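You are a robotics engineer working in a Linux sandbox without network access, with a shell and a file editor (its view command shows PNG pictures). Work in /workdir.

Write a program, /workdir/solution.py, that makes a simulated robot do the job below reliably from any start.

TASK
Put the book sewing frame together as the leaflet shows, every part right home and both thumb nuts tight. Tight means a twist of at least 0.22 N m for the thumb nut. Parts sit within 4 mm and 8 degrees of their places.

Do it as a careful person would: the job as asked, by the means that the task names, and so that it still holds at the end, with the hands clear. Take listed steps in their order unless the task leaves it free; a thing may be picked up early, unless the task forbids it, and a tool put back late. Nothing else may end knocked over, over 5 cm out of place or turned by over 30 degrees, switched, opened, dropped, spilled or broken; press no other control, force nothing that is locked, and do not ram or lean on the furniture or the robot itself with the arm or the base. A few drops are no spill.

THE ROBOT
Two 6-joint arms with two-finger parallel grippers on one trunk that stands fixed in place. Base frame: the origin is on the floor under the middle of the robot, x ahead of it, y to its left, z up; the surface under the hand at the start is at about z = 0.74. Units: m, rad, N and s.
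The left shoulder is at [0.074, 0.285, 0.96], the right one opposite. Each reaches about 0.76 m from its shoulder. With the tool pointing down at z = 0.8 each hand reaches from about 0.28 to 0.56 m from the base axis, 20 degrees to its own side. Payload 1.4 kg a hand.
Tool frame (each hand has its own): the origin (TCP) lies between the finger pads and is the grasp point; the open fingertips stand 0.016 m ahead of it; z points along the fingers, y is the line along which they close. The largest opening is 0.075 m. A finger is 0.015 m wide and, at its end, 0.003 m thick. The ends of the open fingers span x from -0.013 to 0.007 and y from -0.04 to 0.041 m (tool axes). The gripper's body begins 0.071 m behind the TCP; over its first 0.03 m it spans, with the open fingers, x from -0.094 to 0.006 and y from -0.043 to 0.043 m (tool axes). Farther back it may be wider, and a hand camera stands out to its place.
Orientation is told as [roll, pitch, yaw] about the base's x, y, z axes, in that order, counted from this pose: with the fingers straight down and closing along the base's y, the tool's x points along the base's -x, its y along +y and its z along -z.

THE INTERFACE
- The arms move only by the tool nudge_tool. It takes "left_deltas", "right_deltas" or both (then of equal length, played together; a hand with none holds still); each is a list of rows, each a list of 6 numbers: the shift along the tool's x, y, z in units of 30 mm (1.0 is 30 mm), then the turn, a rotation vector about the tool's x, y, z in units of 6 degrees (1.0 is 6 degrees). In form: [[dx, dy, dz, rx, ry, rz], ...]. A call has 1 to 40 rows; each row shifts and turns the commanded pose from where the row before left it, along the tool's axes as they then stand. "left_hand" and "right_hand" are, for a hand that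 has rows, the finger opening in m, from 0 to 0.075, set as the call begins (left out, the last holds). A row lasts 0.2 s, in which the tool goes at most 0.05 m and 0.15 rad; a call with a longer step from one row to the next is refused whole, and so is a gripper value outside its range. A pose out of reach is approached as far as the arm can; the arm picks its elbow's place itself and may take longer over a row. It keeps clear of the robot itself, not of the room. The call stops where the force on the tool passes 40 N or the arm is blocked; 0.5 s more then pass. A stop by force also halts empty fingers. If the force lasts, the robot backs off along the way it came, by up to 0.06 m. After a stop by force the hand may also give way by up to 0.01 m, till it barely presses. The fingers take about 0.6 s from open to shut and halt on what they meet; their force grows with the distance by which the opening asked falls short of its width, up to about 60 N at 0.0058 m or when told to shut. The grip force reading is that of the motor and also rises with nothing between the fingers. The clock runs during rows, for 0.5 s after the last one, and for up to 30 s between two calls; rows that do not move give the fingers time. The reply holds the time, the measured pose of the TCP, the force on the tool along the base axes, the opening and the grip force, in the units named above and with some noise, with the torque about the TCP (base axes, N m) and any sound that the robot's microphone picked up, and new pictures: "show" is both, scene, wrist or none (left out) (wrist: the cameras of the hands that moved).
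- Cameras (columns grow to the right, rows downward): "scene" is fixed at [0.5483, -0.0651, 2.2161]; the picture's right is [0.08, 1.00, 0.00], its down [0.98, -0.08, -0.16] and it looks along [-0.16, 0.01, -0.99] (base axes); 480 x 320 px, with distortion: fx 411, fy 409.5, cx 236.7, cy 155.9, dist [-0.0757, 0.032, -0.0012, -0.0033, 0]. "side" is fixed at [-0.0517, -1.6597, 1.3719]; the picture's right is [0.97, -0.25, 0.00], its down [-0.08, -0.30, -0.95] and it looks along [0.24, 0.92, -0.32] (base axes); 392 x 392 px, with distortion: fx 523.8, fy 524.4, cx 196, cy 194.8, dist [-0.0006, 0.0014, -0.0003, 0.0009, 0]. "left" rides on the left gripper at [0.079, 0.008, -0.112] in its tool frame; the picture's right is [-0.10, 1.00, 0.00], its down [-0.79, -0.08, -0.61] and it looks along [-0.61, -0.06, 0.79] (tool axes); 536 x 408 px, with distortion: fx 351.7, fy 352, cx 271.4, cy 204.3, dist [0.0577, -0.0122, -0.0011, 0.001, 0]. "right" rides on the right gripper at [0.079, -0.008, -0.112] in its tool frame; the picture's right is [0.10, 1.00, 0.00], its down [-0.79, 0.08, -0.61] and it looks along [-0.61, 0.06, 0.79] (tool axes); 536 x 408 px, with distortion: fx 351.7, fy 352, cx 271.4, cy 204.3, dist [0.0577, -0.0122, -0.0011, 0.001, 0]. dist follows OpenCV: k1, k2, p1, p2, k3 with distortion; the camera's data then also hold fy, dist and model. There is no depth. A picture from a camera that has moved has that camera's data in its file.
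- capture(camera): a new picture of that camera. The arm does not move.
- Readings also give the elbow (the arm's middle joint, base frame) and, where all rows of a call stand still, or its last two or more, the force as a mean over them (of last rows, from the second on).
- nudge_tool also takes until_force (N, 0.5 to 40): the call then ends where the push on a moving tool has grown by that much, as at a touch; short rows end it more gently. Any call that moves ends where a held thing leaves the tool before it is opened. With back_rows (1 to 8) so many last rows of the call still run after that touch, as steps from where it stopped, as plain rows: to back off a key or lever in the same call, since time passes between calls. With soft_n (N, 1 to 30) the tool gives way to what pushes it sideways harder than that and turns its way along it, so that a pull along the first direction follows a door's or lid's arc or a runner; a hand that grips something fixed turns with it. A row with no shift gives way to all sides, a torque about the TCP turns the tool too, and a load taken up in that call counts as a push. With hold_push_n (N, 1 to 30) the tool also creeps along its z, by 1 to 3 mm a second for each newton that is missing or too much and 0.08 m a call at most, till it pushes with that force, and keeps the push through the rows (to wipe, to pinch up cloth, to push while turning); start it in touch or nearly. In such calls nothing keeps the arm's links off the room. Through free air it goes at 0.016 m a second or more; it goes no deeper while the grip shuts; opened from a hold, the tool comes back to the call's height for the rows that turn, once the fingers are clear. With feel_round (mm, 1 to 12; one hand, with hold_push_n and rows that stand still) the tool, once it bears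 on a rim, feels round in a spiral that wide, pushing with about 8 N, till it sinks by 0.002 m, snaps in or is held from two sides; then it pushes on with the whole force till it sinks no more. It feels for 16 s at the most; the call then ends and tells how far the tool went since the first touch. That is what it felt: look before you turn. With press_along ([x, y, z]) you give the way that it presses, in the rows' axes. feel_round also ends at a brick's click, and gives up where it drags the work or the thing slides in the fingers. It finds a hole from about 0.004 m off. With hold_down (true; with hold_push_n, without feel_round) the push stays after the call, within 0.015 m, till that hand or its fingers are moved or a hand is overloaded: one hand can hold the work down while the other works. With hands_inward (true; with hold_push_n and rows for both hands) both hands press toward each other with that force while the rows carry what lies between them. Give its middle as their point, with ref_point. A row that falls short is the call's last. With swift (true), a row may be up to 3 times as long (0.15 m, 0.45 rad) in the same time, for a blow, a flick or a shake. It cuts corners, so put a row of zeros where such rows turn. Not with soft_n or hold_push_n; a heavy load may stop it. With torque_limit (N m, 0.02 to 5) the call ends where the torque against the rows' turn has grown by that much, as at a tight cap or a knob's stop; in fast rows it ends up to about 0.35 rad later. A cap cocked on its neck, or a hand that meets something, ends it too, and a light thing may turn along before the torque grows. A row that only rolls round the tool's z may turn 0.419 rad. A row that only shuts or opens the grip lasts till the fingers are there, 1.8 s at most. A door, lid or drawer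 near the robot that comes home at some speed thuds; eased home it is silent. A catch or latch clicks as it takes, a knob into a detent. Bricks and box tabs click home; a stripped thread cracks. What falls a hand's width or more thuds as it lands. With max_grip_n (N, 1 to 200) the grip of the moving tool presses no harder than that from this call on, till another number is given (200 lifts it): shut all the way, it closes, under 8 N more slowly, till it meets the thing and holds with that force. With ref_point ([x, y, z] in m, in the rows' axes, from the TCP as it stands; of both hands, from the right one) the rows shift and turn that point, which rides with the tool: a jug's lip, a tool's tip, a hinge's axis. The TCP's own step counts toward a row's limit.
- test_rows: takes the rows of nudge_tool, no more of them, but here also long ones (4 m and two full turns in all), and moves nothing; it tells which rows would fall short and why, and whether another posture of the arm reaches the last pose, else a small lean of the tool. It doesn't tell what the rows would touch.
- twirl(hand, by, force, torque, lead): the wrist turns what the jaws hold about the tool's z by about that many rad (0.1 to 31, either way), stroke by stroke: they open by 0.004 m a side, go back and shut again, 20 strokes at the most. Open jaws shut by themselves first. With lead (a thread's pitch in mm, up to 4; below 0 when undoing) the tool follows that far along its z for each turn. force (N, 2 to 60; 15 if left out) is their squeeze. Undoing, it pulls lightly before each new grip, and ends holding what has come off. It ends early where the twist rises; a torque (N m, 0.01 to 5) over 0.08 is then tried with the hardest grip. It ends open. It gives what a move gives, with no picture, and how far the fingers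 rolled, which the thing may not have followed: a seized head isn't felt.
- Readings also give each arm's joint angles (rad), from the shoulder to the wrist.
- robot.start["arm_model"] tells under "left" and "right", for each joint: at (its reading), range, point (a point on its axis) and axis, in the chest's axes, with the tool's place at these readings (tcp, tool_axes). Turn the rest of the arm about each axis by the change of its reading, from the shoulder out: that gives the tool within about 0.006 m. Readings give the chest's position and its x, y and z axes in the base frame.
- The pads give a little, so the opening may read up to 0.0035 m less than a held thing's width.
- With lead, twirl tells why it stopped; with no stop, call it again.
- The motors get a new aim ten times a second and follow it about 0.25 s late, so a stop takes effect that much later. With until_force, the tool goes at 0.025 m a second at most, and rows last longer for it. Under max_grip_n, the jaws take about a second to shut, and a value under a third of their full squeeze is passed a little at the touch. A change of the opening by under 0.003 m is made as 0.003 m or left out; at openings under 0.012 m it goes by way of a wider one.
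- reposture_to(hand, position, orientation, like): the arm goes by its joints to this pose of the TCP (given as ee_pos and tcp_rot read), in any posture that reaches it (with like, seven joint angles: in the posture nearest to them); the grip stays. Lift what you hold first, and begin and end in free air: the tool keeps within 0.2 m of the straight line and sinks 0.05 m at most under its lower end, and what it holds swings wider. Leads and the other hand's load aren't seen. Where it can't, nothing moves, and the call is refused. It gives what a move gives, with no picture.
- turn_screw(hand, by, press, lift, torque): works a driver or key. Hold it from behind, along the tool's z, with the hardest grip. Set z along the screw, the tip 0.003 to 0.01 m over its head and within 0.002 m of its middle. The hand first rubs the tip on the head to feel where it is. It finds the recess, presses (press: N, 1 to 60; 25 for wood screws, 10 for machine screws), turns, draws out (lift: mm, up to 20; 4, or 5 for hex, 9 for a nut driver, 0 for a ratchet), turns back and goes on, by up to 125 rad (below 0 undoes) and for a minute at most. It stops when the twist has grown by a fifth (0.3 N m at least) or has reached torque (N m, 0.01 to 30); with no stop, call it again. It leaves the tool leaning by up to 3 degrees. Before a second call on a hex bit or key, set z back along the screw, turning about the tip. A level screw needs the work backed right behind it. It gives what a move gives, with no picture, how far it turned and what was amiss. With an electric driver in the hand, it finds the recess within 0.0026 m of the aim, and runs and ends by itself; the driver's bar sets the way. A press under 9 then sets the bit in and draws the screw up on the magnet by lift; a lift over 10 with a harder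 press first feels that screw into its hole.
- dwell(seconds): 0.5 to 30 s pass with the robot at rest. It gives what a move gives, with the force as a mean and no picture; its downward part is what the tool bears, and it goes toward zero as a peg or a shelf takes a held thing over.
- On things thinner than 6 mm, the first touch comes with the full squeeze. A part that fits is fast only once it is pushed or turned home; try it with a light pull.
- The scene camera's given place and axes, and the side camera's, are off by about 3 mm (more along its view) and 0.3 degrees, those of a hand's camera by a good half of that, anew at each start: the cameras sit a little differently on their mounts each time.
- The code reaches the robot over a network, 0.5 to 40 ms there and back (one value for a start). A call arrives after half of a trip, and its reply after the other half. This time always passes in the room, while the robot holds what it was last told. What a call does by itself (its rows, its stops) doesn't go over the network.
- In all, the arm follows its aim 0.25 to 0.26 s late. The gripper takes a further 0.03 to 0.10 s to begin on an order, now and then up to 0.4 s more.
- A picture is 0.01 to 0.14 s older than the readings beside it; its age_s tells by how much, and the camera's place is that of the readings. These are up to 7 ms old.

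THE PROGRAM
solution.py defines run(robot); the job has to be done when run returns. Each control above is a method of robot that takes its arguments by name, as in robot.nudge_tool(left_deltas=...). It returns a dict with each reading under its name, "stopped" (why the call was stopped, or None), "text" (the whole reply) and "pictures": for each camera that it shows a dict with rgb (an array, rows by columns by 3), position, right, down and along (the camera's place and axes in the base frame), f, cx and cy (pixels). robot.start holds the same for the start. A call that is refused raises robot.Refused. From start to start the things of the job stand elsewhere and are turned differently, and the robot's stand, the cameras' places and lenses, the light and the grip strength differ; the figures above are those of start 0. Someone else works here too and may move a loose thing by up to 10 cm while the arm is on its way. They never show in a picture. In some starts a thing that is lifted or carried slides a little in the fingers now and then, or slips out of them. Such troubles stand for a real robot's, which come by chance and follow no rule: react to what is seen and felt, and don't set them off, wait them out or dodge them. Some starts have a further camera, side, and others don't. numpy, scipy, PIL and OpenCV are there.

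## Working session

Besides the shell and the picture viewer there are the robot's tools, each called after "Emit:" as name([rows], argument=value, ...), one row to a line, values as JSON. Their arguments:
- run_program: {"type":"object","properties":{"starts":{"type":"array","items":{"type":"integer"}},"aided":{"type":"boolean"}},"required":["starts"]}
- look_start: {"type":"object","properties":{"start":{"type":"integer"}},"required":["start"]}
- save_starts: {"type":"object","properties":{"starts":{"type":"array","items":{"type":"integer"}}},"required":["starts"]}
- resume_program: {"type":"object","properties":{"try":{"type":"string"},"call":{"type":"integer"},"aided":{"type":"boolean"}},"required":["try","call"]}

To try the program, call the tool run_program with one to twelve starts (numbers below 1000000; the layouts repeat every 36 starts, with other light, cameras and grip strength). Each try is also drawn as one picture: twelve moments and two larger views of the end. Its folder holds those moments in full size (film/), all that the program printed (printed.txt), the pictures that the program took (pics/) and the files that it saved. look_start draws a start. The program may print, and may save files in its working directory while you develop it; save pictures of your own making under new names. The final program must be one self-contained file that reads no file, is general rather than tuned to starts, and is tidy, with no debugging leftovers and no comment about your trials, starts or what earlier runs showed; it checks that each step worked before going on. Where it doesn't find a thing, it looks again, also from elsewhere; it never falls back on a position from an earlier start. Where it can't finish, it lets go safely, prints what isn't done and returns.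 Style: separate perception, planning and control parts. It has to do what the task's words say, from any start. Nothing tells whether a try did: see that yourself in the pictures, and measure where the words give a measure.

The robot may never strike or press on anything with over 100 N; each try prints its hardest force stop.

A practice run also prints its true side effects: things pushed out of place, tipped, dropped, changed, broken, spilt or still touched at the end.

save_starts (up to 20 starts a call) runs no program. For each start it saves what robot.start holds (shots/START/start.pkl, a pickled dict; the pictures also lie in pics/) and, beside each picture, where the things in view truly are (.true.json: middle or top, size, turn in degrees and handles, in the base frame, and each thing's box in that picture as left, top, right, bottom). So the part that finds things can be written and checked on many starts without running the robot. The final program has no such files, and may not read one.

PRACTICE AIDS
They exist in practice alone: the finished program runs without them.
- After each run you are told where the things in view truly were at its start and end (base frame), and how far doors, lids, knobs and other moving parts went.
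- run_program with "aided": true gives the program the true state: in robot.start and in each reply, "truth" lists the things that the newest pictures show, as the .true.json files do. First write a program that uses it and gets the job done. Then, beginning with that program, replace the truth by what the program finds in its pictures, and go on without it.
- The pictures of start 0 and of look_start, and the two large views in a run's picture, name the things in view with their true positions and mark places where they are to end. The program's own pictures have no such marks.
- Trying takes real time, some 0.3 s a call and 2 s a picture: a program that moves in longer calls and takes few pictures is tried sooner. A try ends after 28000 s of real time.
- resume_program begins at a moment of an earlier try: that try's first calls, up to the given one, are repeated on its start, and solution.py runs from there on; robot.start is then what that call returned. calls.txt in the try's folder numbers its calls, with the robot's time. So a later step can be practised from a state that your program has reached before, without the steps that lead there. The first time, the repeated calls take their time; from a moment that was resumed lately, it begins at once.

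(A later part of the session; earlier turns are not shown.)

View /workdir/runs/003_start8/pics/000_right.png

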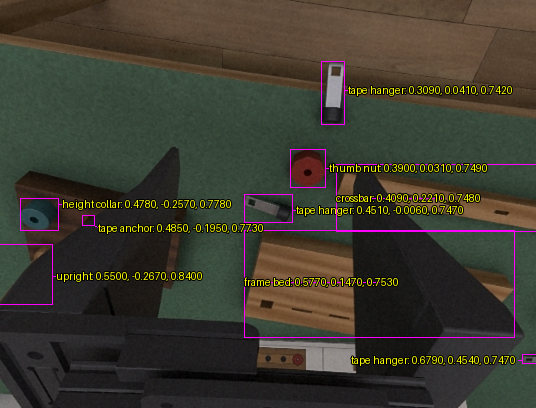

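View /workdir/v/a0.png

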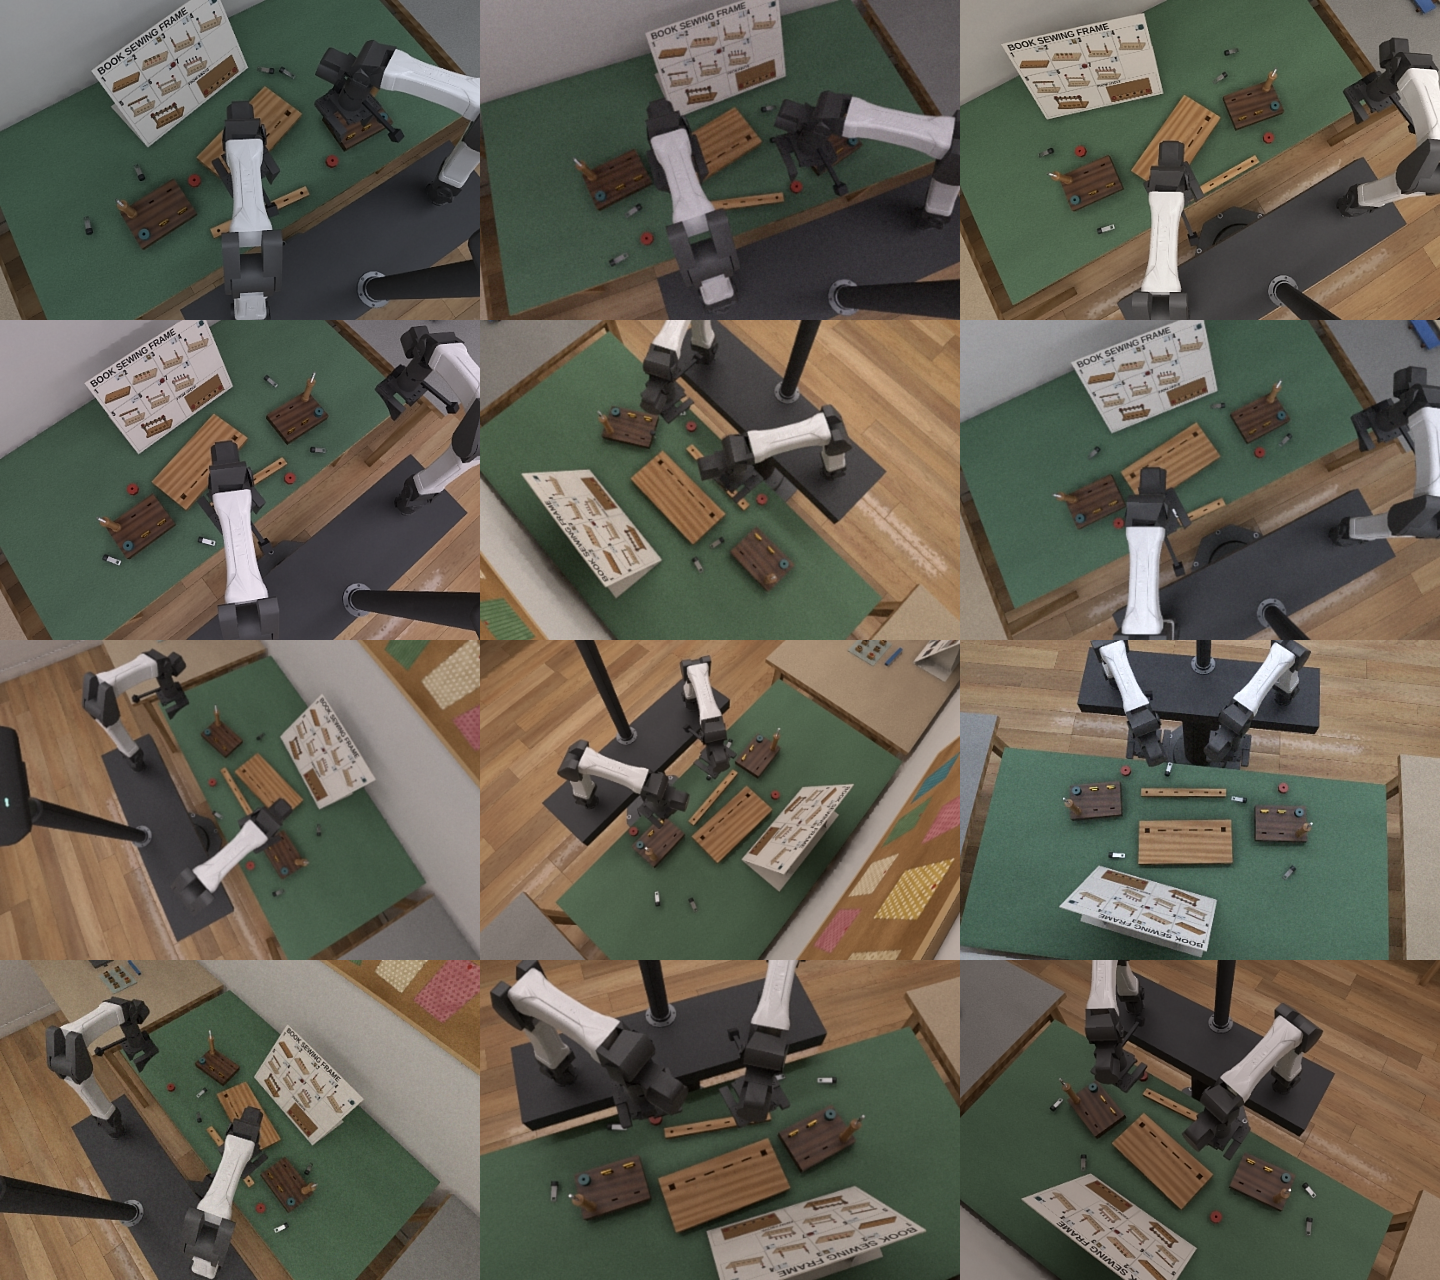

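View /workdir/v/a1.png

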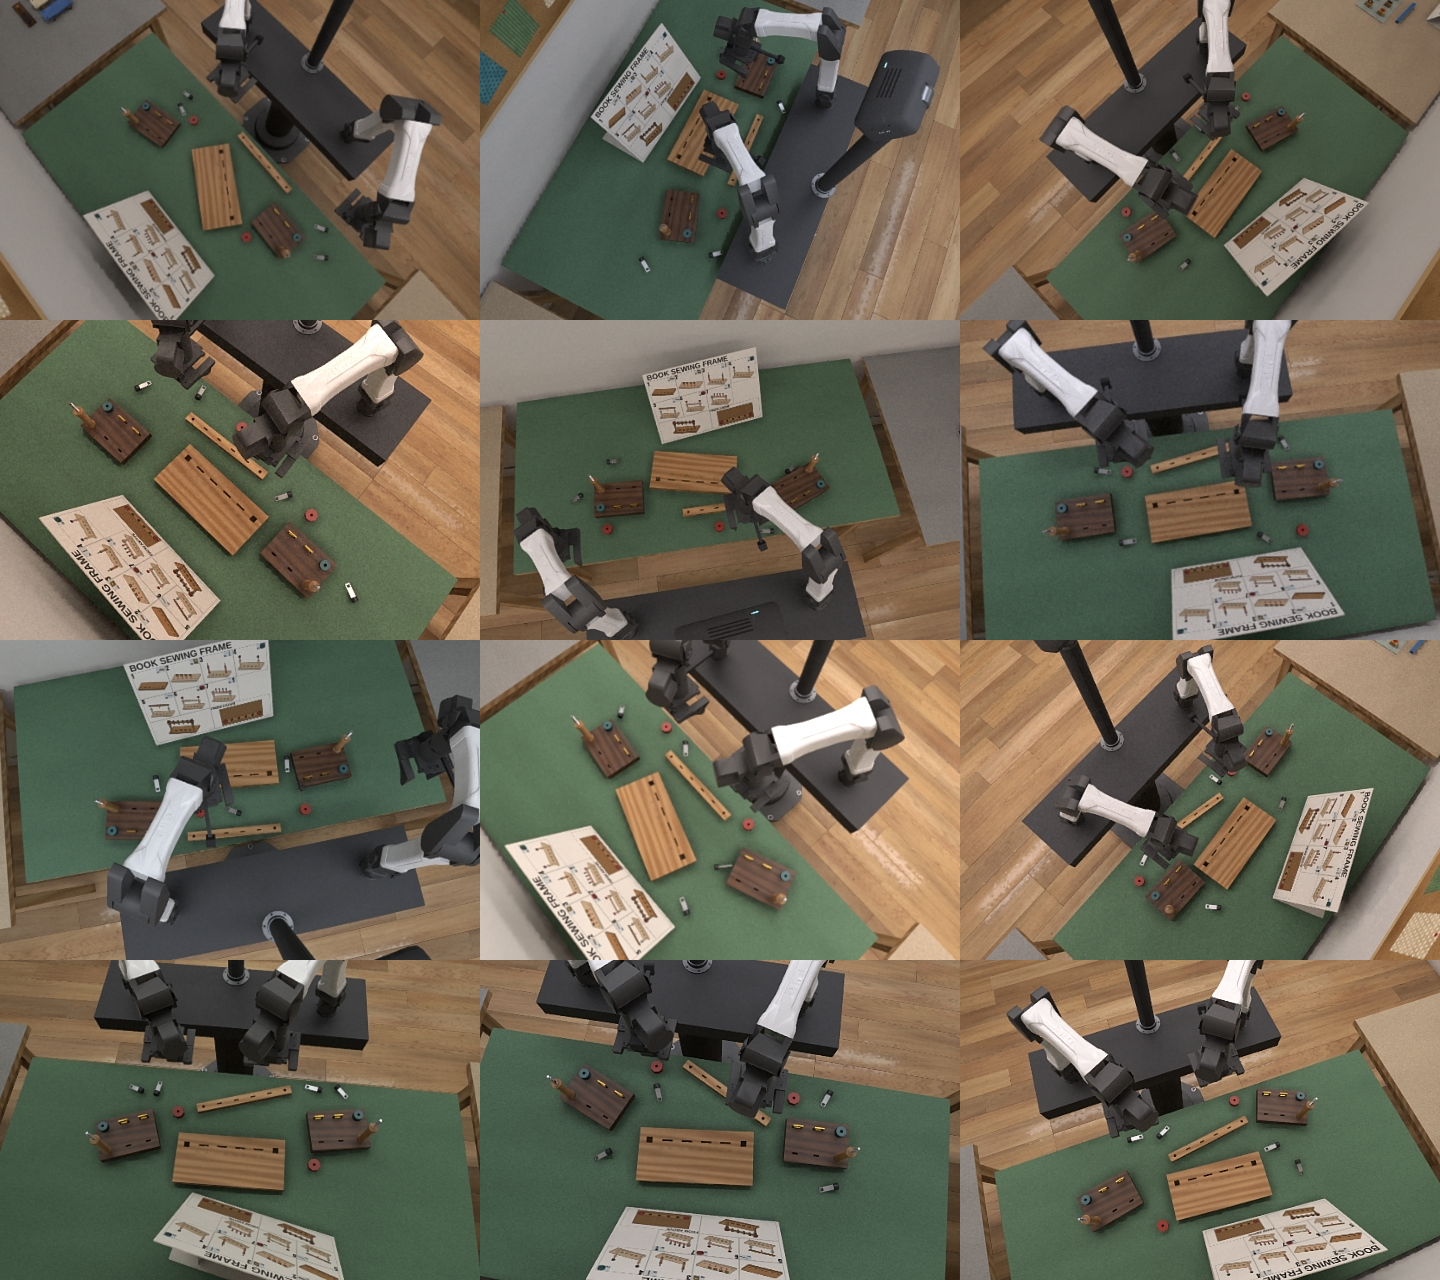

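```bash
cd /workdir; mkdir -p dev; cat > dev/lib0.py <<'EOF'
import numpy as np, cv2, pickle, time
from scipy.spatial.transform import Rotation as Rot
R0 = np.diag([-1.0, 1.0, -1.0])
def rpy2R(r): return Rot.from_euler('xyz', r).as_matrix() @ R0
def R2rpy(R): return Rot.from_matrix(R @ R0.T).as_euler('xyz')
def rv(v): return cv2.Rodrigues(np.asarray(v, float))[0]
def logR(R): return Rot.from_matrix(R).as_rotvec()
class Arm0:
    def __init__(s, robot, side):
        s.r, s.side = robot, side
        s.last = robot.start
        s.p = np.array(s.last[side+'_ee_pos']); s.R = rpy2R(s.last[side+'_tcp_rot'])
    def meas(s): return np.array(s.last[s.side+'_ee_pos']), rpy2R(s.last[s.side+'_tcp_rot'])
    def rows(s, p, R, step=0.03, ang=0.12):
        p = np.asarray(p, float); w = logR(s.R.T @ R)
        n = int(max(1, np.ceil(np.linalg.norm(p-s.p)/step), np.ceil(np.linalg.norm(w)/ang)))
        out = []; Rc = s.R
        for i in range(n):
            out.append(list(Rc.T @ (p-s.p)/n/0.03) + list(w/n/np.radians(6)))
            Rc = Rc @ rv(w/n)
        return [[float(x) for x in r] for r in out]
    def go(s, p, R=None, step=0.03, ang=0.12, still=0, hand=None, **kw):
        R = s.R if R is None else R
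        rows = s.rows(p, R, step, ang) + [[0.0]*6]*still
        if hand is not None: kw[s.side+'_hand'] = hand
        for i in range(0, len(rows), 40):
            s.last = s.r.nudge_tool(**{s.side+'_deltas': rows[i:i+40]}, **kw)
        s.p, s.R = np.array(p, float), R
        m, M = s.meas()
        print(s.side, 't', s.last['t'], 'cmd', np.round(s.p, 4), 'err mm', np.round((m-s.p)*1e3, 1), 'deg', np.round(np.degrees(logR(M @ R.T)), 2), 'F', s.last[s.side+'_force'], 'w', s.last[s.side+'_width'], s.last['stopped'])
        return s.last
EOF
cat > dev/e1.py <<'EOF'
def run(robot):
    print(robot.start.keys()); print(robot.start.get('truth'))
    print([x for x in dir(robot) if not x.startswith('_')])
    L = Arm0(robot, 'left'); R = Arm0(robot, 'right')
    L.go([0.25, 0.4, 1.0], rpy2R([0, -0.3, 0]))
    for p, pit in (([0.40, -0.12, 0.98], -0.75), ([0.52, -0.05, 0.96], -0.8), ([0.52, -0.2, 0.96], -0.8), ([0.50, -0.2, 0.90], -0.7), ([0.50, -0.05, 0.90], -0.7), ([0.48, -0.05, 0.86], -0.6), ([0.48, -0.2, 0.86], -0.6)):
        r = R.go(p, rpy2R([0, pit, 0]), still=2, show='wrist')
    print(r['text']); print(r.keys())
    r = robot.capture(camera='scene'); print(r['text']); print(r.keys()); print(r.get('truth'))
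EOF
cat dev/lib0.py dev/e1.py > solution.py
```

```text
(no output)
```

Emit:
run_program(starts=[0], aided=true)

```text
start 0: the program ran to its end; ended at 17 s after 9 calls; force stops 0; side effects: none; picture: runs/004_start0/film.png
truly, at the start (base frame, m): frame bed middle [0.442, -0.095, 0.753], turned -86.0 degrees; tape hanger middle [0.265, 0.285, 0.747], turned 130.0 degrees; tape anchor middle [0.356, 0.252, 0.773], turned -106.0 degrees; tape hanger middle [0.214, 0.211, 0.747], turned 85.0 degrees; tape anchor middle [0.331, -0.401, 0.773], turned -102.0 degrees; tape hanger middle [0.51, -0.385, 0.747], turned 166.0 degrees; tape anchor middle [0.344, -0.342, 0.773], turned -102.0 degrees; tape hanger middle [0.327, -0.184, 0.747], turned 2.0 degrees; upright middle [0.461, 0.349, 0.84], turned -106.0 degrees; height collar middle [0.391, 0.368, 0.778], turned -106.0 degrees; upright middle [0.392, -0.477, 0.84], turned -102.0 degrees; height collar middle [0.32, -0.462, 0.778], turned -102.0 degrees; crossbar middle [0.258, -0.063, 0.748], turned -89.0 degrees; thumb nut middle [0.312, 0.136, 0.749], turned 53.0 degrees; thumb nut middle [0.505, -0.3, 0.749], turned 89.0 degrees; parts stand middle [0.368, -0.409, 0.754], turned -102.0 degrees
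truly, at the end (base frame, m): frame bed middle [0.442, -0.095, 0.753], turned -86.0 degrees; tape hanger middle [0.265, 0.285, 0.747], turned 130.0 degrees; tape anchor middle [0.356, 0.252, 0.773], turned -106.0 degrees; tape hanger middle [0.214, 0.211, 0.747], turned 85.0 degrees; tape anchor middle [0.331, -0.401, 0.773], turned -102.0 degrees; tape hanger middle [0.51, -0.385, 0.747], turned 166.0 degrees; tape anchor middle [0.344, -0.342, 0.773], turned -102.0 degrees; tape hanger middle [0.327, -0.184, 0.747], turned 2.0 degrees; upright middle [0.461, 0.349, 0.84], turned -106.0 degrees; height collar middle [0.391, 0.368, 0.778], turned -106.0 degrees; upright middle [0.392, -0.477, 0.84], turned -102.0 degrees; height collar middle [0.32, -0.462, 0.778], turned -102.0 degrees; crossbar middle [0.258, -0.063, 0.748], turned -89.0 degrees; thumb nut middle [0.312, 0.136, 0.749], turned 53.0 degrees; thumb nut middle [0.505, -0.3, 0.749], turned 89.0 degrees; leaflet middle [0.667, -0.138, 0.873], turned -84.0 degrees
, 'right_finger_force', 'right_joint angles', 'right_elbow', "right joints allow a turn about the tool's z of", 'chest position', 'chest axes', 'truth', 'pictures'])
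taken
dict_keys(['stopped', 'text', 'taken', 'truth', 'pictures'])
[{'name': 'frame bed', 'centre': [0.442, -0.095, 0.753], 'size': [0.32, 0.15, 0.026], 'yaw': -86.0, 'tilt': 0, 'foot_top_z': [0.74, 0.766]}, {'name': 'tape hanger', 'centre': [0.265, 0.285, 0.747], 'size': [0.02, 0.02, 0.056], 'yaw': 130.0, 'tilt': 80, 'foot_top_z': [0.731, 0.763]}, {'name': 'tape anchor', 'centre': [0.356, 0.252, 0.773], 'size': [0.028, 0.004, 0.034], 'yaw': -106.0, 'tilt': 0, 'foot_top_z': [0.756, 0.79]}, {'name': 'tape hanger', 'centre': [0.214, 0.211, 0.747], 'size': [0.02, 0.02, 0.056], 'yaw': 85.0, 'tilt': 79, 'foot_top_z': [0.732, 0.762]}, {'name': 'tape anchor', 'centre': [0.331, -0.401, 0.773], 'size': [0.028, 0.004, 0.034], 'yaw': -102.0, 'tilt': 0, 'foot_top_z': [0.756, 0.79]}, {'name': 'tape hanger', 'centre': [0.51, -0.385, 0.747], 'size': [0.02, 0.02, 0.056], 'yaw': 166.0, 'tilt': 79, 'foot_top_z': [0.732, 0.762]}, {'name': 'tape anchor', 'centre': [0.344, -0.342, 0.773], 'size': [0.028, 0.004, 0.034], 'yaw': -102.0, 'tilt': 0, 'foot_top_z': [0.756, 0.79]}, {'name': 'tape hanger', 'centre': [0.327, -0.184, 0.747], 'size': [0.02, 0.02, 0.056], 'yaw': 2.0, 'tilt': 79, 'foot_top_z': [0.732, 0.762]}, {'name': 'upright', 'centre': [0.461, 0.349, 0.84], 'size': [0.027, 0.027, 0.18], 'yaw': -106.0, 'tilt': 0, 'foot_top_z': [0.75, 0.93]}, {'name': 'height collar', 'centre': [0.391, 0.368, 0.778], 'size': [0.03, 0.03, 0.02], 'yaw': -106.0, 'tilt': 0, 'foot_top_z': [0.768, 0.788]}, {'name': 'upright', 'centre': [0.392, -0.477, 0.84], 'size': [0.027, 0.027, 0.18], 'yaw': -102.0, 'tilt': 0, 'foot_top_z': [0.75, 0.93]}, {'name': 'height collar', 'centre': [0.32, -0.462, 0.778], 'size': [0.03, 0.03, 0.02], 'yaw': -102.0, 'tilt': 0, 'foot_top_z': [0.768, 0.788]}, {'name': 'crossbar', 'centre':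 [0.258, -0.063, 0.748], 'size': [0.304, 0.028, 0.016], 'yaw': -89.0, 'tilt': 0, 'foot_top_z': [0.74, 0.756]}, {'name': 'thumb nut', 'centre': [0.312, 0.136, 0.749], 'size': [0.036, 0.036, 0.018], 'yaw': 53.0, 'tilt': 0, 'foot_top_z': [0.74, 0.758]}, {'name': 'thumb nut', 'centre': [0.505, -0.3, 0.749], 'size': [0.036, 0.036, 0.018], 'yaw': 89.0, 'tilt': 0, 'foot_top_z': [0.74, 0.758]}, {'name': 'leaflet', 'centre': [0.667, -0.138, 0.873], 'size': [0.42, 0.193, 0.265], 'yaw': -84.0, 'tilt': 0, 'foot_top_z': [0.74, 1.005]}]
```

```bash
cd /workdir; ls runs/004_start0 runs/004_start0/pics; cut -c1-600 runs/004_start0/printed.txt; cat runs/004_start0/calls.txt | cut -c1-200; python3 -c "
from PIL import Image
import glob
fs=sorted(glob.glob('runs/004_start0/pics/*right.png'))
print(fs)
fs=fs[-7:]
W=Image.new('RGB',(536*3,408*3))
for i,f in enumerate(fs): W.paste(Image.open(f).rotate(180),((i%3)*536,(i//3)*408))
W.save('v/a.png')
"
```

```text
runs/004_start0:
calls.txt
film
film.png
pics
printed.txt
solution.py

runs/004_start0/pics:
000_left.json
000_left.png
000_right.json
000_right.png
000_scene.json
000_scene.png
000_side.json
000_side.png
002_right.json
002_right.png
004_right.json
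004_right.png
005_right.json
005_right.png
006_right.json
006_right.png
008_right.json
008_right.png
009_right.json
009_right.png
010_right.json
010_right.png
012_scene.json
012_scene.png
dict_keys(['stopped', 'text', 't', 'left_ee_pos', 'left_tcp_rot', 'left_force', 'left_torque', 'left_width', 'left_finger_force', 'left_joint angles', 'left_elbow', 'right_ee_pos', 'right_tcp_rot', 'right_force', 'right_torque', 'right_width', 'right_finger_force', 'right_joint angles', 'right_elbow', 'chest position', 'chest axes', 'truth', 'pictures', 'arm_model'])
[{'name': 'frame bed', 'centre': [0.442, -0.095, 0.753], 'size': [0.32, 0.15, 0.026], 'yaw': -86.0, 'tilt': 0, 'foot_top_z': [0.74, 0.766]}, {'name': 'tape hanger', 'centre': [0.265, 0.285, 0.747], 'size': [0.02, 0.02, 0.056], 'yaw': 130.0, 'tilt': 80, 'foot_top_z': [0.731, 0.763]}, {'name': 'tape anchor', 'centre': [0.356, 0.252, 0.773], 'size': [0.028, 0.004, 0.034], 'yaw': -106.0, 'tilt': 0, 'foot_top_z': [0.756, 0.79]}, {'name': 'tape hanger', 'centre': [0.214, 0.211, 0.747], 'size': [0.02, 0.02, 0.056], 'yaw': 85.0, 'tilt': 79, 'foot_top_z': [0.732, 0.762]}, {'name': 'tape anchor', 'centr
['Refused', 'start']
left t 3.1 cmd [0.25 0.4  1.  ] err mm [-9.5 -3.1 -5.2] deg [0.23 2.18 2.54] F [-0.7, -1.2, -1.8] w 0.0751 None
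right t 5.5 cmd [ 0.4  -0.12  0.98] err mm [-0.8  0.4 -2.9] deg [-0.52  1.49  0.34] F [2.9, 1.3, 1.4] w 0.0751 None
right t 7.4 cmd [ 0.52 -0.05  0.96] err mm [-7.2  1.9  1.9] deg [0.64 0.52 0.54] F [-4.7, -2.7, -1.0] w 0.0751 None
right t 9.5 cmd [ 0.52 -0.2   0.96] err mm [ 0.2 -0.5 -7. ] deg [-0.56  1.43 -0.68] F [2.9, -0.2, 0.6] w 0.0751 None
right t 11.0 cmd [ 0.5 -0.2  0.9] err mm [ 1.  -1.3 10. ] deg [-0.61 -0.81  0.17] F [0.2, 0.8, 2.1] w 0.0751 None
right t 13.2 cmd [ 0.5  -0.05  0.9 ] err mm [-2.7 -0.3  4. ] deg [ 0.61 -0.51  0.92] F [-4.7, -3.9, -0.3] w 0.0751 None
right t 14.5 cmd [ 0.48 -0.05  0.86] err mm [ 9.1  1.1 14.7] deg [ 0.77 -2.36 -0.35] F [0.2, 0.7, 1.1] w 0.0751 None
right t 16.6 cmd [ 0.48 -0.2   0.86] err mm [-1.8 -0.8 -7.7] deg [-0.66  1.49 -0.67] F [3.1, 1.2, -1.1] w 0.0751 None
t: 16.6
left_ee_pos: [0.243, 0.3989, 0.9965]
left_tcp_rot: [0.002, -0.279, 0.005]
left_force: [-1.0, -1.2, -1.5]
left_mean force: [-1.0, -1.27, -1.67]
left_torque: [0.0, 0.04, 0.06]
left_width: 0.0751
left_finger_force: 0.0
left_joint angles: [-0.503, -0.323, 0.0, 2.014, 1.203, 1.44, -0.48]
left_elbow: [0.0039, 0.269, 1.2099]
right_ee_pos: [0.4782, -0.2008, 0.8523]
right_tcp_rot: [-0.014, -0.574, -0.004]
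right_force: [3.1, 1.2, -1.1]
right_mean force: [3.62, 1.29, -0.05]
right_torque: [-0.04, 0.05, -0.01]
right_width: 0.0751
right_finger_force: 0.0
right_joint angles: [0.272, 0.393, 0.0, 1.939, 0.257, 1.733, 0.234]
right_elbow: [0.1759, -0.2669, 1.2041]
right joints allow a turn about the tool's z of: [1.745, -2.269]
chest position: [0.0, -0.0001, 0.96]
chest axes: [[1.0, 0.0, 0.0], [0.0, 1.0, 0.0], [0.0, 0.0, 1.0]]
dict_keys(['stopped', 'text', 't', 'left_ee_pos', 'left_tcp_rot', 'left_force', 'left_mean force', 'left_torque', 'left_width', 'left_finger_force', 'left_joint angles', 'left_elbow', 'right_ee_pos', 'right_tcp_rot', 'right_force', 'right_mean force', 'right_torque', 'right_width', 'right_finger_force', 'right_joint angles', 'right_elbow', "right joints allow a turn about the tool's z of", 'chest position', 'chest axes', 'truth', 'pictures'])
taken
dict_keys(['stopped', 'text', 'taken', 'truth', 'pictures'])
[{'name': 'frame bed', 'centre': [0.442, -0.095, 0.753], 'size': [0.32, 0.15, 0.026], 'yaw': -86.0, 'tilt': 0, 'foot_top_z': [0.74, 0.766]}, {'name': 'tape hanger', 'centre': [0.265, 0.285, 0.747], 'size': [0.02, 0.02, 0.056], 'yaw': 130.0, 'tilt': 80, 'foot_top_z': [0.731, 0.763]}, {'name': 'tape anchor', 'centre': [0.356, 0.252, 0.773], 'size': [0.028, 0.004, 0.034], 'yaw': -106.0, 'tilt': 0, 'foot_top_z': [0.756, 0.79]}, {'name': 'tape hanger', 'centre': [0.214, 0.211, 0.747], 'size': [0.02, 0.02, 0.056], 'yaw': 85.0, 'tilt': 79, 'foot_top_z': [0.732, 0.762]}, {'name': 'tape anchor', 'centr
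1 3.1 s nudge_tool
2 5.5 s nudge_tool
3 7.4 s nudge_tool
4 9.5 s nudge_tool
5 11.0 s nudge_tool
6 13.2 s nudge_tool
7 14.5 s nudge_tool
8 16.6 s nudge_tool
9 16.6 s capture
['runs/004_start0/pics/000_right.png', 'runs/004_start0/pics/002_right.png', 'runs/004_start0/pics/004_right.png', 'runs/004_start0/pics/005_right.png', 'runs/004_start0/pics/006_right.png', 'runs/004_start0/pics/008_right.png', 'runs/004_start0/pics/009_right.png', 'runs/004_start0/pics/010_right.png']
```

View /workdir/v/a.png

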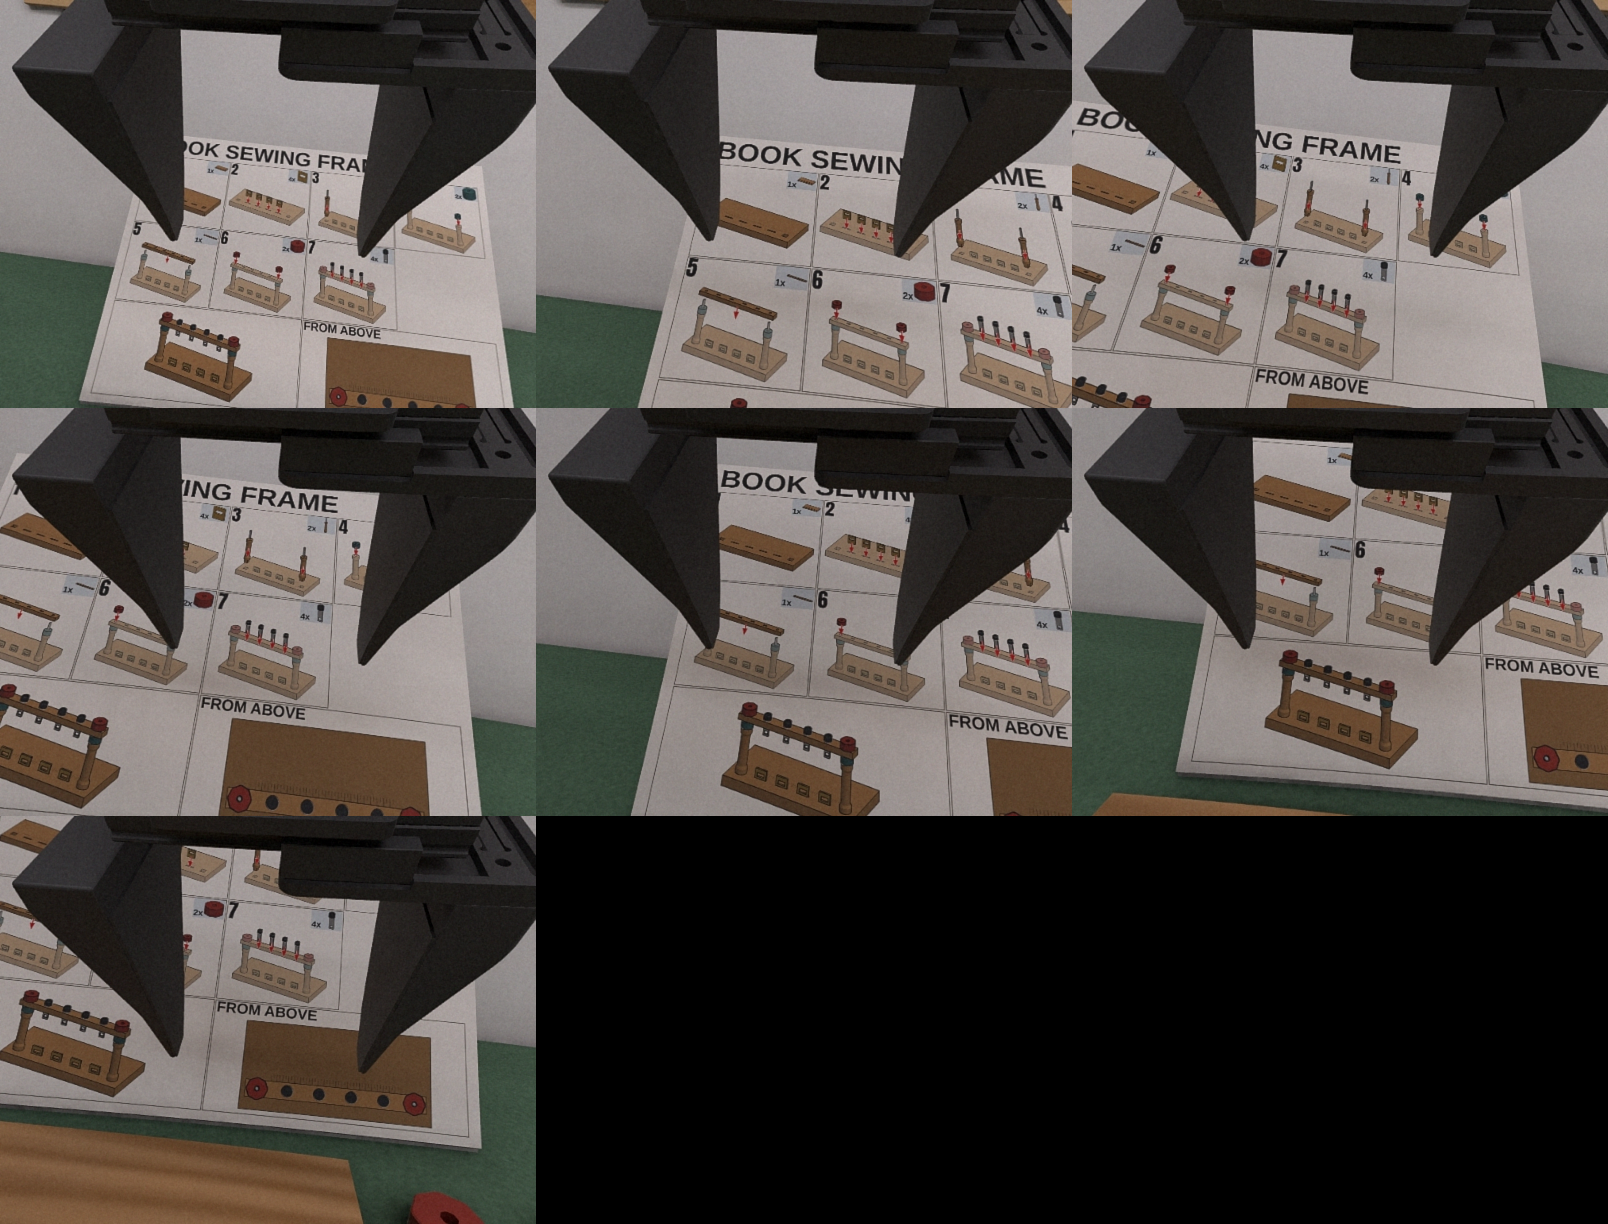

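```bash
cd /workdir
python3 -c "
import pickle,numpy as np
np.set_printoptions(precision=4,suppress=True,linewidth=150)
from scipy.spatial.transform import Rotation as Rot
for side in ['left','right']:
  P=[];A=[];T=[];RR=[]
  for i in range(36):
    s=pickle.load(open(f'shots/{i}/start.pkl','rb'))
    m=s['arm_model'][side]
    R=np.eye(3);t=np.zeros(3)
    pts=[];ax=[]
    for j in [0,1,3,4,5,6]:
        a=np.array(m['axis'][j]);a/=np.linalg.norm(a);p=np.array(m['point'][j])
        pts.append(R@p+t);ax.append(R@a)
        Rj=Rot.from_rotvec(-a*(m['at'][j]-(np.pi/2 if j==5 else 0))).as_matrix()
        t=R@(p-Rj@p)+t;R=R@Rj
    P.append(pts);A.append(ax);T.append(R@np.array(m['tcp'])+t);RR.append(R@np.array(m['tool_axes']).T)
  print(side);print(np.mean(P,0),np.std(P,0).max());print(np.mean(A,0),np.std(A,0).max());print(np.mean(T,0),np.std(T,0));print(np.mean(RR,0),np.std(RR,0).max())
for i in range(36):
    s=pickle.load(open(f'shots/{i}/start.pkl','rb'))
    p=s['pictures']
    print(i,s['chest position'],s['left_ee_pos'],s['right_ee_pos'],[ (p[c]['rgb'].shape[:2],p[c]['f']) for c in ['scene','left']],p['scene']['position'].round(2),p['side']['position'].round(2))
"

```

```text
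left
[[ 0.06    0.3    -0.0409]
 [ 0.08    0.3     0.    ]
 [ 0.08    0.3     0.264 ]
 [ 0.02    0.3     0.509 ]
 [-0.0195  0.3     0.583 ]
 [ 0.02    0.3     0.6183]] 7.110853231364038e-05
[[ 0.  0. -1.]
 [-0.  1.  0.]
 [-0.  1.  0.]
 [-0.  1.  0.]
 [-1. -0. -0.]
 [ 0. -0. -1.]] 8.756419757751054e-05
[0.064  0.3    0.7493] [0.0001 0.     0.0001]
[[ 1. -0. -0.]
 [ 0.  1.  0.]
 [ 0. -0.  1.]] 9.144337718931048e-05
right
[[ 0.06   -0.3    -0.0409]
 [ 0.08   -0.3    -0.    ]
 [ 0.08   -0.3     0.264 ]
 [ 0.02   -0.3     0.509 ]
 [-0.0195 -0.3     0.583 ]
 [ 0.02   -0.3     0.6183]] 6.915778037541585e-05
[[ 0.  0.  1.]
 [ 0.  1.  0.]
 [ 0.  1.  0.]
 [ 0.  1.  0.]
 [ 1. -0. -0.]
 [-0.  0.  1.]] 8.239739389135727e-05
[ 0.064  -0.3     0.7493] [0.0001 0.     0.    ]
[[ 1. -0. -0.]
 [ 0.  1.  0.]
 [ 0. -0.  1.]] 0.00010097024373280062
0 [0.0, -0.0001, 0.96] [0.2718, 0.031, 0.9644] [0.3297, -0.2174, 0.9626] [((320, 480), 411.0), ((408, 536), 351.7)] [ 0.55 -0.07  2.22] [-0.05 -1.66  1.37]
1 [0.0, -0.0, 0.96] [0.2073, 0.5101, 1.0107] [0.2684, -0.0361, 0.9636] [((320, 480), 345.9), ((408, 536), 351.7)] [0.18 0.4  1.78] [0.23 1.05 1.07]
2 [-0.0001, 0.0001, 0.9598] [0.2848, 0.4338, 0.961] [0.3557, -0.2549, 0.9632] [((320, 480), 408.0), ((408, 536), 351.7)] [0.54 0.07 2.26] [-0.21  1.11  1.26]
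3 [0.0, -0.0, 0.96] [0.3203, 0.2915, 0.9621] [0.2669, -0.0544, 0.9635] [((320, 480), 411.0), ((408, 536), 351.7)] [0.78 0.25 2.14] [-0.1   0.86  1.25]
4 [-0.0001, -0.0001, 0.9601] [0.3062, 0.1295, 0.9626] [0.2488, -0.4749, 1.0151] [((320, 480), 384.4), ((408, 536), 351.7)] [0.12 0.42 2.12] [0.33 0.89 1.22]
5 [0.0, -0.0001, 0.9598] [0.3071, 0.135, 1.002] [0.3521, -0.182, 0.9635] [((320, 480), 351.1), ((408, 536), 351.7)] [ 0.66 -0.14  1.9 ] [ 0.53 -1.    1.09]
6 [0.0, -0.0001, 0.9601] [0.3268, 0.2205, 0.9623] [0.2654, -0.0682, 0.9626] [((320, 480), 363.5), ((408, 536), 351.7)] [0.73 0.09 1.91] [ 0.04 -0.79  1.1 ]
7 [-0.0001, -0.0001, 0.9599] [0.259, 0.0869, 1.0071] [0.339, -0.2007, 0.9639] [((320, 480), 369.6), ((408, 536), 351.7)] [ 0.67 -0.03  1.8 ] [0.   0.78 1.12]
8 [0.0, 0.0, 0.96] [0.2042, 0.5126, 0.9619] [0.2701, -0.0016, 0.9658] [((320, 480), 375.7), ((408, 536), 351.7)] [0.24 0.22 1.88] [ 0.36 -0.72  1.3 ]
9 [-0.0001, 0.0, 0.96] [0.2795, 0.1852, 1.0014] [0.3181, -0.0996, 0.9638] [((320, 480), 411.0), ((408, 536), 351.7)] [ 0.53 -0.29  2.19] [ 0.03 -1.15  1.4 ]
10 [-0.0001, -0.0001, 0.9599] [0.3072, 0.1253, 0.9648] [0.3037, -0.14, 0.9644] [((320, 480), 351.3), ((408, 536), 351.7)] [0.73 0.05 1.84] [-0.21  1.13  1.17]
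11 [-0.0, -0.0, 0.9601] [0.3468, 0.1892, 0.9627] [0.3214, -0.0956, 0.963] [((320, 480), 411.0), ((408, 536), 351.7)] [0.84 0.34 2.12] [-0.07  0.8   1.18]
12 [-0.0002, 0.0, 0.96] [0.3055, 0.1325, 0.9642] [0.301, -0.1433, 0.9893] [((320, 480), 405.4), ((408, 536), 351.7)] [0.11 0.31 1.9 ] [-0.04 -0.81  1.21]
13 [-0.0001, 0.0, 0.9602] [0.3412, 0.2901, 0.9624] [0.2703, -0.0083, 0.964] [((320, 480), 361.0), ((408, 536), 351.7)] [0.07 0.3  1.82] [0.1  1.   1.26]
14 [0.0003, 0.0, 0.96] [0.3059, 0.1303, 0.9647] [0.2643, -0.4629, 0.9618] [((320, 480), 337.1), ((408, 536), 351.7)] [0.25 0.12 1.88] [0.59 1.31 1.25]
15 [0.0001, -0.0, 0.9601] [0.3043, 0.1335, 1.0101] [0.2735, -0.4519, 0.9615] [((320, 480), 344.4), ((408, 536), 351.7)] [0.19 0.24 1.84] [0.06 0.87 1.23]
16 [0.0, -0.0002, 0.9602] [0.3081, 0.1322, 1.008] [0.2888, -0.1694, 1.0125] [((320, 480), 411.0), ((408, 536), 351.7)] [0.62 0.34 2.13] [0.12 0.85 1.17]
17 [-0.0, -0.0002, 0.9599] [0.2981, 0.15, 1.0217] [0.2683, -0.4556, 1.0157] [((320, 480), 319.1), ((408, 536), 351.7)] [0.28 0.08 1.86] [0.31 0.9  1.19]
18 [0.0, 0.0, 0.9601] [0.2817, 0.4293, 0.9607] [0.3314, -0.2131, 0.9912] [((320, 480), 234.3), ((408, 536), 351.7)] [ 0.27 -0.26  1.82] [-0.18 -1.08  1.35]
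19 [-0.0002, -0.0, 0.9599] [0.3221, 0.0959, 0.9649] [0.2974, -0.1506, 0.9639] [((320, 480), 341.6), ((408, 536), 351.7)] [ 0.74 -0.34  2.1 ] [0.16 0.87 1.22]
20 [-0.0, 0.0001, 0.9598] [0.3125, 0.1184, 0.9644] [0.3107, -0.1151, 0.9651] [((320, 480), 411.0), ((408, 536), 351.7)] [0.85 0.07 2.16] [0.19 0.87 1.13]
21 [0.0002, 0.0, 0.9599] [0.2627, 0.4629, 0.9595] [0.3144, -0.1064, 0.9636] [((320, 480), 252.2), ((408, 536), 351.7)] [ 0.21 -0.26  1.77] [ 0.61 -0.81  1.25]
22 [-0.0, -0.0001, 0.96] [0.3126, 0.1199, 0.9639] [0.2548, -0.0915, 1.0124] [((320, 480), 392.9), ((408, 536), 351.7)] [ 0.66 -0.07  1.79] [-0.01  0.85  1.14]
23 [0.0001, -0.0001, 0.9601] [0.3207, 0.2329, 0.9641] [0.316, -0.1033, 0.9649] [((320, 480), 340.6), ((408, 536), 351.7)] [0.65 0.34 1.85] [-0.05  0.99  1.22]
24 [0.0, -0.0, 0.9599] [0.2531, 0.478, 0.9614] [0.2589, -0.0868, 1.0002] [((320, 480), 286.4), ((408, 536), 351.7)] [0.56 0.23 1.88] [ 0.04 -0.67  1.23]
25 [-0.0001, -0.0001, 0.9601] [0.2624, 0.0665, 0.965] [0.3515, -0.257, 0.9636] [((320, 480), 400.2), ((408, 536), 351.7)] [0.16 0.45 2.2 ] [-0.02  0.93  1.21]
26 [0.0001, -0.0001, 0.9599] [0.2694, 0.0492, 0.964] [0.3237, -0.2245, 0.9877] [((320, 480), 271.0), ((408, 536), 351.7)] [ 0.48 -0.23  1.81] [0.15 0.78 1.18]
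27 [0.0001, -0.0, 0.96] [0.3451, 0.1911, 0.9639] [0.3131, -0.115, 0.9641] [((320, 480), 381.4), ((408, 536), 351.7)] [0.65 0.31 1.85] [0.22 1.39 1.22]
28 [-0.0, -0.0002, 0.9602] [0.2651, 0.4561, 0.9612] [0.3101, -0.121, 0.9644] [((320, 480), 411.0), ((408, 536), 351.7)] [0.02 0.02 2.21] [ 0.25 -0.95  1.11]
29 [0.0001, -0.0001, 0.9601] [0.3275, 0.2237, 0.9625] [0.2622, -0.0684, 0.9895] [((320, 480), 338.8), ((408, 536), 351.7)] [0.54 0.08 1.85] [0.13 0.92 1.27]
30 [-0.0001, -0.0001, 0.9601] [0.3071, 0.1259, 0.9634] [0.272, -0.4456, 0.9811] [((320, 480), 330.9), ((408, 536), 351.7)] [0.16 0.07 1.83] [-0.06  0.8   1.21]
31 [0.0002, -0.0, 0.9601] [0.2996, 0.1433, 0.9643] [0.3039, -0.1421, 1.0055] [((320, 480), 338.2), ((408, 536), 351.7)] [0.59 0.29 1.82] [-0.06 -0.73  1.22]
32 [-0.0, -0.0001, 0.9599] [0.3067, 0.1356, 1.0138] [0.3504, -0.1793, 0.9632] [((320, 480), 386.6), ((408, 536), 351.7)] [ 0.61 -0.3   2.17] [ 0.39 -0.89  1.13]
33 [-0.0001, -0.0002, 0.96] [0.3076, 0.1255, 0.9973] [0.3038, -0.1327, 0.9629] [((320, 480), 360.6), ((408, 536), 351.7)] [0.82 0.09 1.8 ] [0.38 0.94 1.27]
34 [-0.0, 0.0002, 0.9599] [0.3299, 0.218, 0.9628] [0.2674, -0.0517, 0.9891] [((320, 480), 383.0), ((408, 536), 351.7)] [0.65 0.17 1.82] [0.19 0.99 1.15]
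35 [0.0002, -0.0001, 0.9601] [0.2511, 0.1077, 1.015] [0.3023, -0.1376, 0.9902] [((320, 480), 311.3), ((408, 536), 351.7)] [ 0.66 -0.08  1.79] [0.07 1.59 1.38]
```

```bash
cd /workdir; cat > dev/lib0.py <<'EOF'
import numpy as np, cv2, pickle, time
from scipy.spatial.transform import Rotation as Rot
np.set_printoptions(precision=4, suppress=True, linewidth=170)
R0 = np.diag([-1.0, 1.0, -1.0])
def rpy2R(r): return Rot.from_euler('xyz', r).as_matrix() @ R0
def R2rpy(R): return Rot.from_matrix(R @ R0.T).as_euler('xyz')
def rv(v): return cv2.Rodrigues(np.asarray(v, float))[0]
def logR(R): return Rot.from_matrix(R).as_rotvec()
def Rx(a): c, s = np.cos(a), np.sin(a); return np.array([[1, 0, 0], [0, c, -s], [0, s, c]])
def Ry(a): c, s = np.cos(a), np.sin(a); return np.array([[c, 0, s], [0, 1, 0], [-s, 0, c]])
def Rz(a): c, s = np.cos(a), np.sin(a); return np.array([[c, -s, 0], [s, c, 0], [0, 0, 1]])
SG = {'left': 1, 'right': -1}
def fk(side, q):
    p = np.array([0.06, 0.3*SG[side], 0.96]); R = Rz(q[0])
    p = p + R @ [0.02, 0, 0]; R = R @ Ry(q[1])
    p = p + R @ [0, 0, 0.264]; R = R @ Ry(q[2])
    p = p + R @ [-0.06, 0, 0.245]; R = R @ Ry(q[3])
    p = p + R @ [0, 0, 0.074]; R = R @ Rx(q[4]) @ Rz(q[5])
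    return p + R @ [0.044, 0, 0.1663], R
def ik(side, p, R):
    W = np.asarray(p) - R @ [0.044, 0, 0.1663] - [0.06, 0.3*SG[side], 0.96]
    q0 = np.arctan2(W[1], W[0]); M = Rz(-q0) @ R
    q4 = np.arcsin(-M[1, 2]); th = np.arctan2(M[0, 2], M[2, 2]) % (2*np.pi); q5 = np.arctan2(M[1, 0], M[1, 1])
    r = np.hypot(W[0], W[1]) - 0.02 - 0.074*np.sin(th); z = W[2] - 0.074*np.cos(th)
    a, b = 0.264, np.hypot(0.06, 0.245); g = np.arctan2(0.06, 0.245)
    e = np.arccos(np.clip((r*r+z*z-a*a-b*b)/(2*a*b), -1, 1))
    q1 = np.arctan2(r, z) - np.arctan2(b*np.sin(e), a+b*np.cos(e))
    return np.array([q0, q1, e+g, th-q1-e-g, q4, q5])
def qread(side, r):
    a = np.array(r[side+'_joint angles']); s = -SG[side]
    return np.array([s*a[0], a[1], a[3], a[4], s*(a[5]-np.pi/2), s*a[6]])
def jac(side, q):
    p, R = fk(side, q); J = np.zeros((6, 6))
    for i in range(6):
        d = np.array(q, float); d[i] += 1e-6
        p2, R2 = fk(side, d); J[:3, i] = (p2-p)/1e-6; J[3:, i] = logR(R2 @ R.T)/1e-6
    return J
LOG = []
class Arm0:
    def __init__(s, robot, side):
        s.r, s.side = robot, side
        s.last = robot.start
        s.p = np.array(s.last[side+'_ee_pos']); s.R = rpy2R(s.last[side+'_tcp_rot']); s.verbose = True
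    def meas(s): return np.array(s.last[s.side+'_ee_pos']), rpy2R(s.last[s.side+'_tcp_rot'])
    def q(s): return ik(s.side, *s.meas())
    def qc(s): return ik(s.side, s.p, s.R)
    def sync(s, p, R):
        s.last = s.r.reposture_to(hand=s.side, position=[float(x) for x in p], orientation=[float(x) for x in R2rpy(R)])
        s.p, s.R = np.array(p, float), R; s.log('sync')
    def log(s, tag=''):
        LOG.append(dict(side=s.side, tag=tag, p=s.p, R=s.R, r=s.last))
        m, M = s.meas()
        if s.verbose: print(tag, s.side, 't', s.last['t'], 'at', m, 'err', np.round((m-s.p)*1e3, 1), 'dq', np.round((s.qc()-s.q())*1e3, 1), 'F', s.last[s.side+'_force'], 'w', s.last[s.side+'_width'], s.last['stopped'])
    def path(s, poses, still=0, hand=None, tag='', **kw):
        rows = []
        for p, R in poses:
            rows.append([float(x) for x in np.r_[s.R.T @ (p-s.p)/0.03, logR(s.R.T @ R)/np.radians(6)]]); s.p, s.R = p, R
        rows += [[0.0]*6]*still
        if hand is not None: kw[s.side+'_hand'] = hand
        for i in range(0, len(rows), 40):
            k = dict(kw)
            if i+40 < len(rows): k.pop('show', None)
            s.last = s.r.nudge_tool(**{s.side+'_deltas': rows[i:i+40]}, **k)
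        s.log(tag)
        return s.last
    def go(s, p, R=None, step=0.03, ang=0.12, **kw):
        R = s.R if R is None else R
        p = np.asarray(p, float); w = logR(s.R.T @ R)
        n = int(max(1, np.ceil(np.linalg.norm(p-s.p)/step), np.ceil(np.linalg.norm(w)/ang)))
        return s.path([(s.p+(p-s.p)*i/n, s.R @ rv(w*i/n)) for i in range(1, n+1)], **kw)
    def goq(s, q, **kw): return s.go(*fk(s.side, q), **kw)
def save(): pickle.dump(LOG, open('log.pkl', 'wb'))
EOF
cat > dev/e2.py <<'EOF'
def run(robot):
    A = Arm0(robot, 'right')
    print(robot.test_rows(right_deltas=[[0,0,0,0,0,0]]))
    print(robot.test_rows(right_deltas=[[0,0,0,0,0,0],[-20,0,0,0,0,0]]))
    A.go(A.p); A.go(A.p)
    A.sync([0.40,-0.25,0.95], rpy2R([0,-0.4,0])); print(A.last['text'])
    for i in range(3): A.go(A.p)
    A.last = robot.dwell(seconds=10); A.log('dwell')
    q0 = A.qc()
    d = np.array([1,1,1,2,2,2])*0.003
    for k in list(range(1,13))+list(range(11,-13,-1))+list(range(-11,8)):
        A.goq(q0+d*k, tag=str(k))
    for i in range(3): A.go(A.p)
    A.last = robot.dwell(seconds=10); A.log('dwell')
    save()
EOF
cat dev/lib0.py dev/e2.py > solution.py; cd dev; python3 -c "
from lib0 import *
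for i in range(3):
    s=pickle.load(open(f'../shots/{i}/start.pkl','rb'))
    for side in SG:
        print(qread(side,s)-ik(side,s[side+'_ee_pos'],rpy2R(s[side+'_tcp_rot'])))
"
```

```text
[-0.0011 -0.0019  0.0027 -0.0005 -0.0002 -0.0011]
[ 0.0011 -0.0012  0.0012 -0.0006  0.      0.0001]
[-0.0009  0.0001  0.0005 -0.0011 -0.001   0.0011]
[ 0.0007  0.0012 -0.0001  0.0002  0.0011  0.0006]
[-0.0007 -0.0004 -0.0006  0.0005  0.0005  0.0003]
[ 0.0017  0.001  -0.0005  0.0015  0.0011 -0.0003]
```

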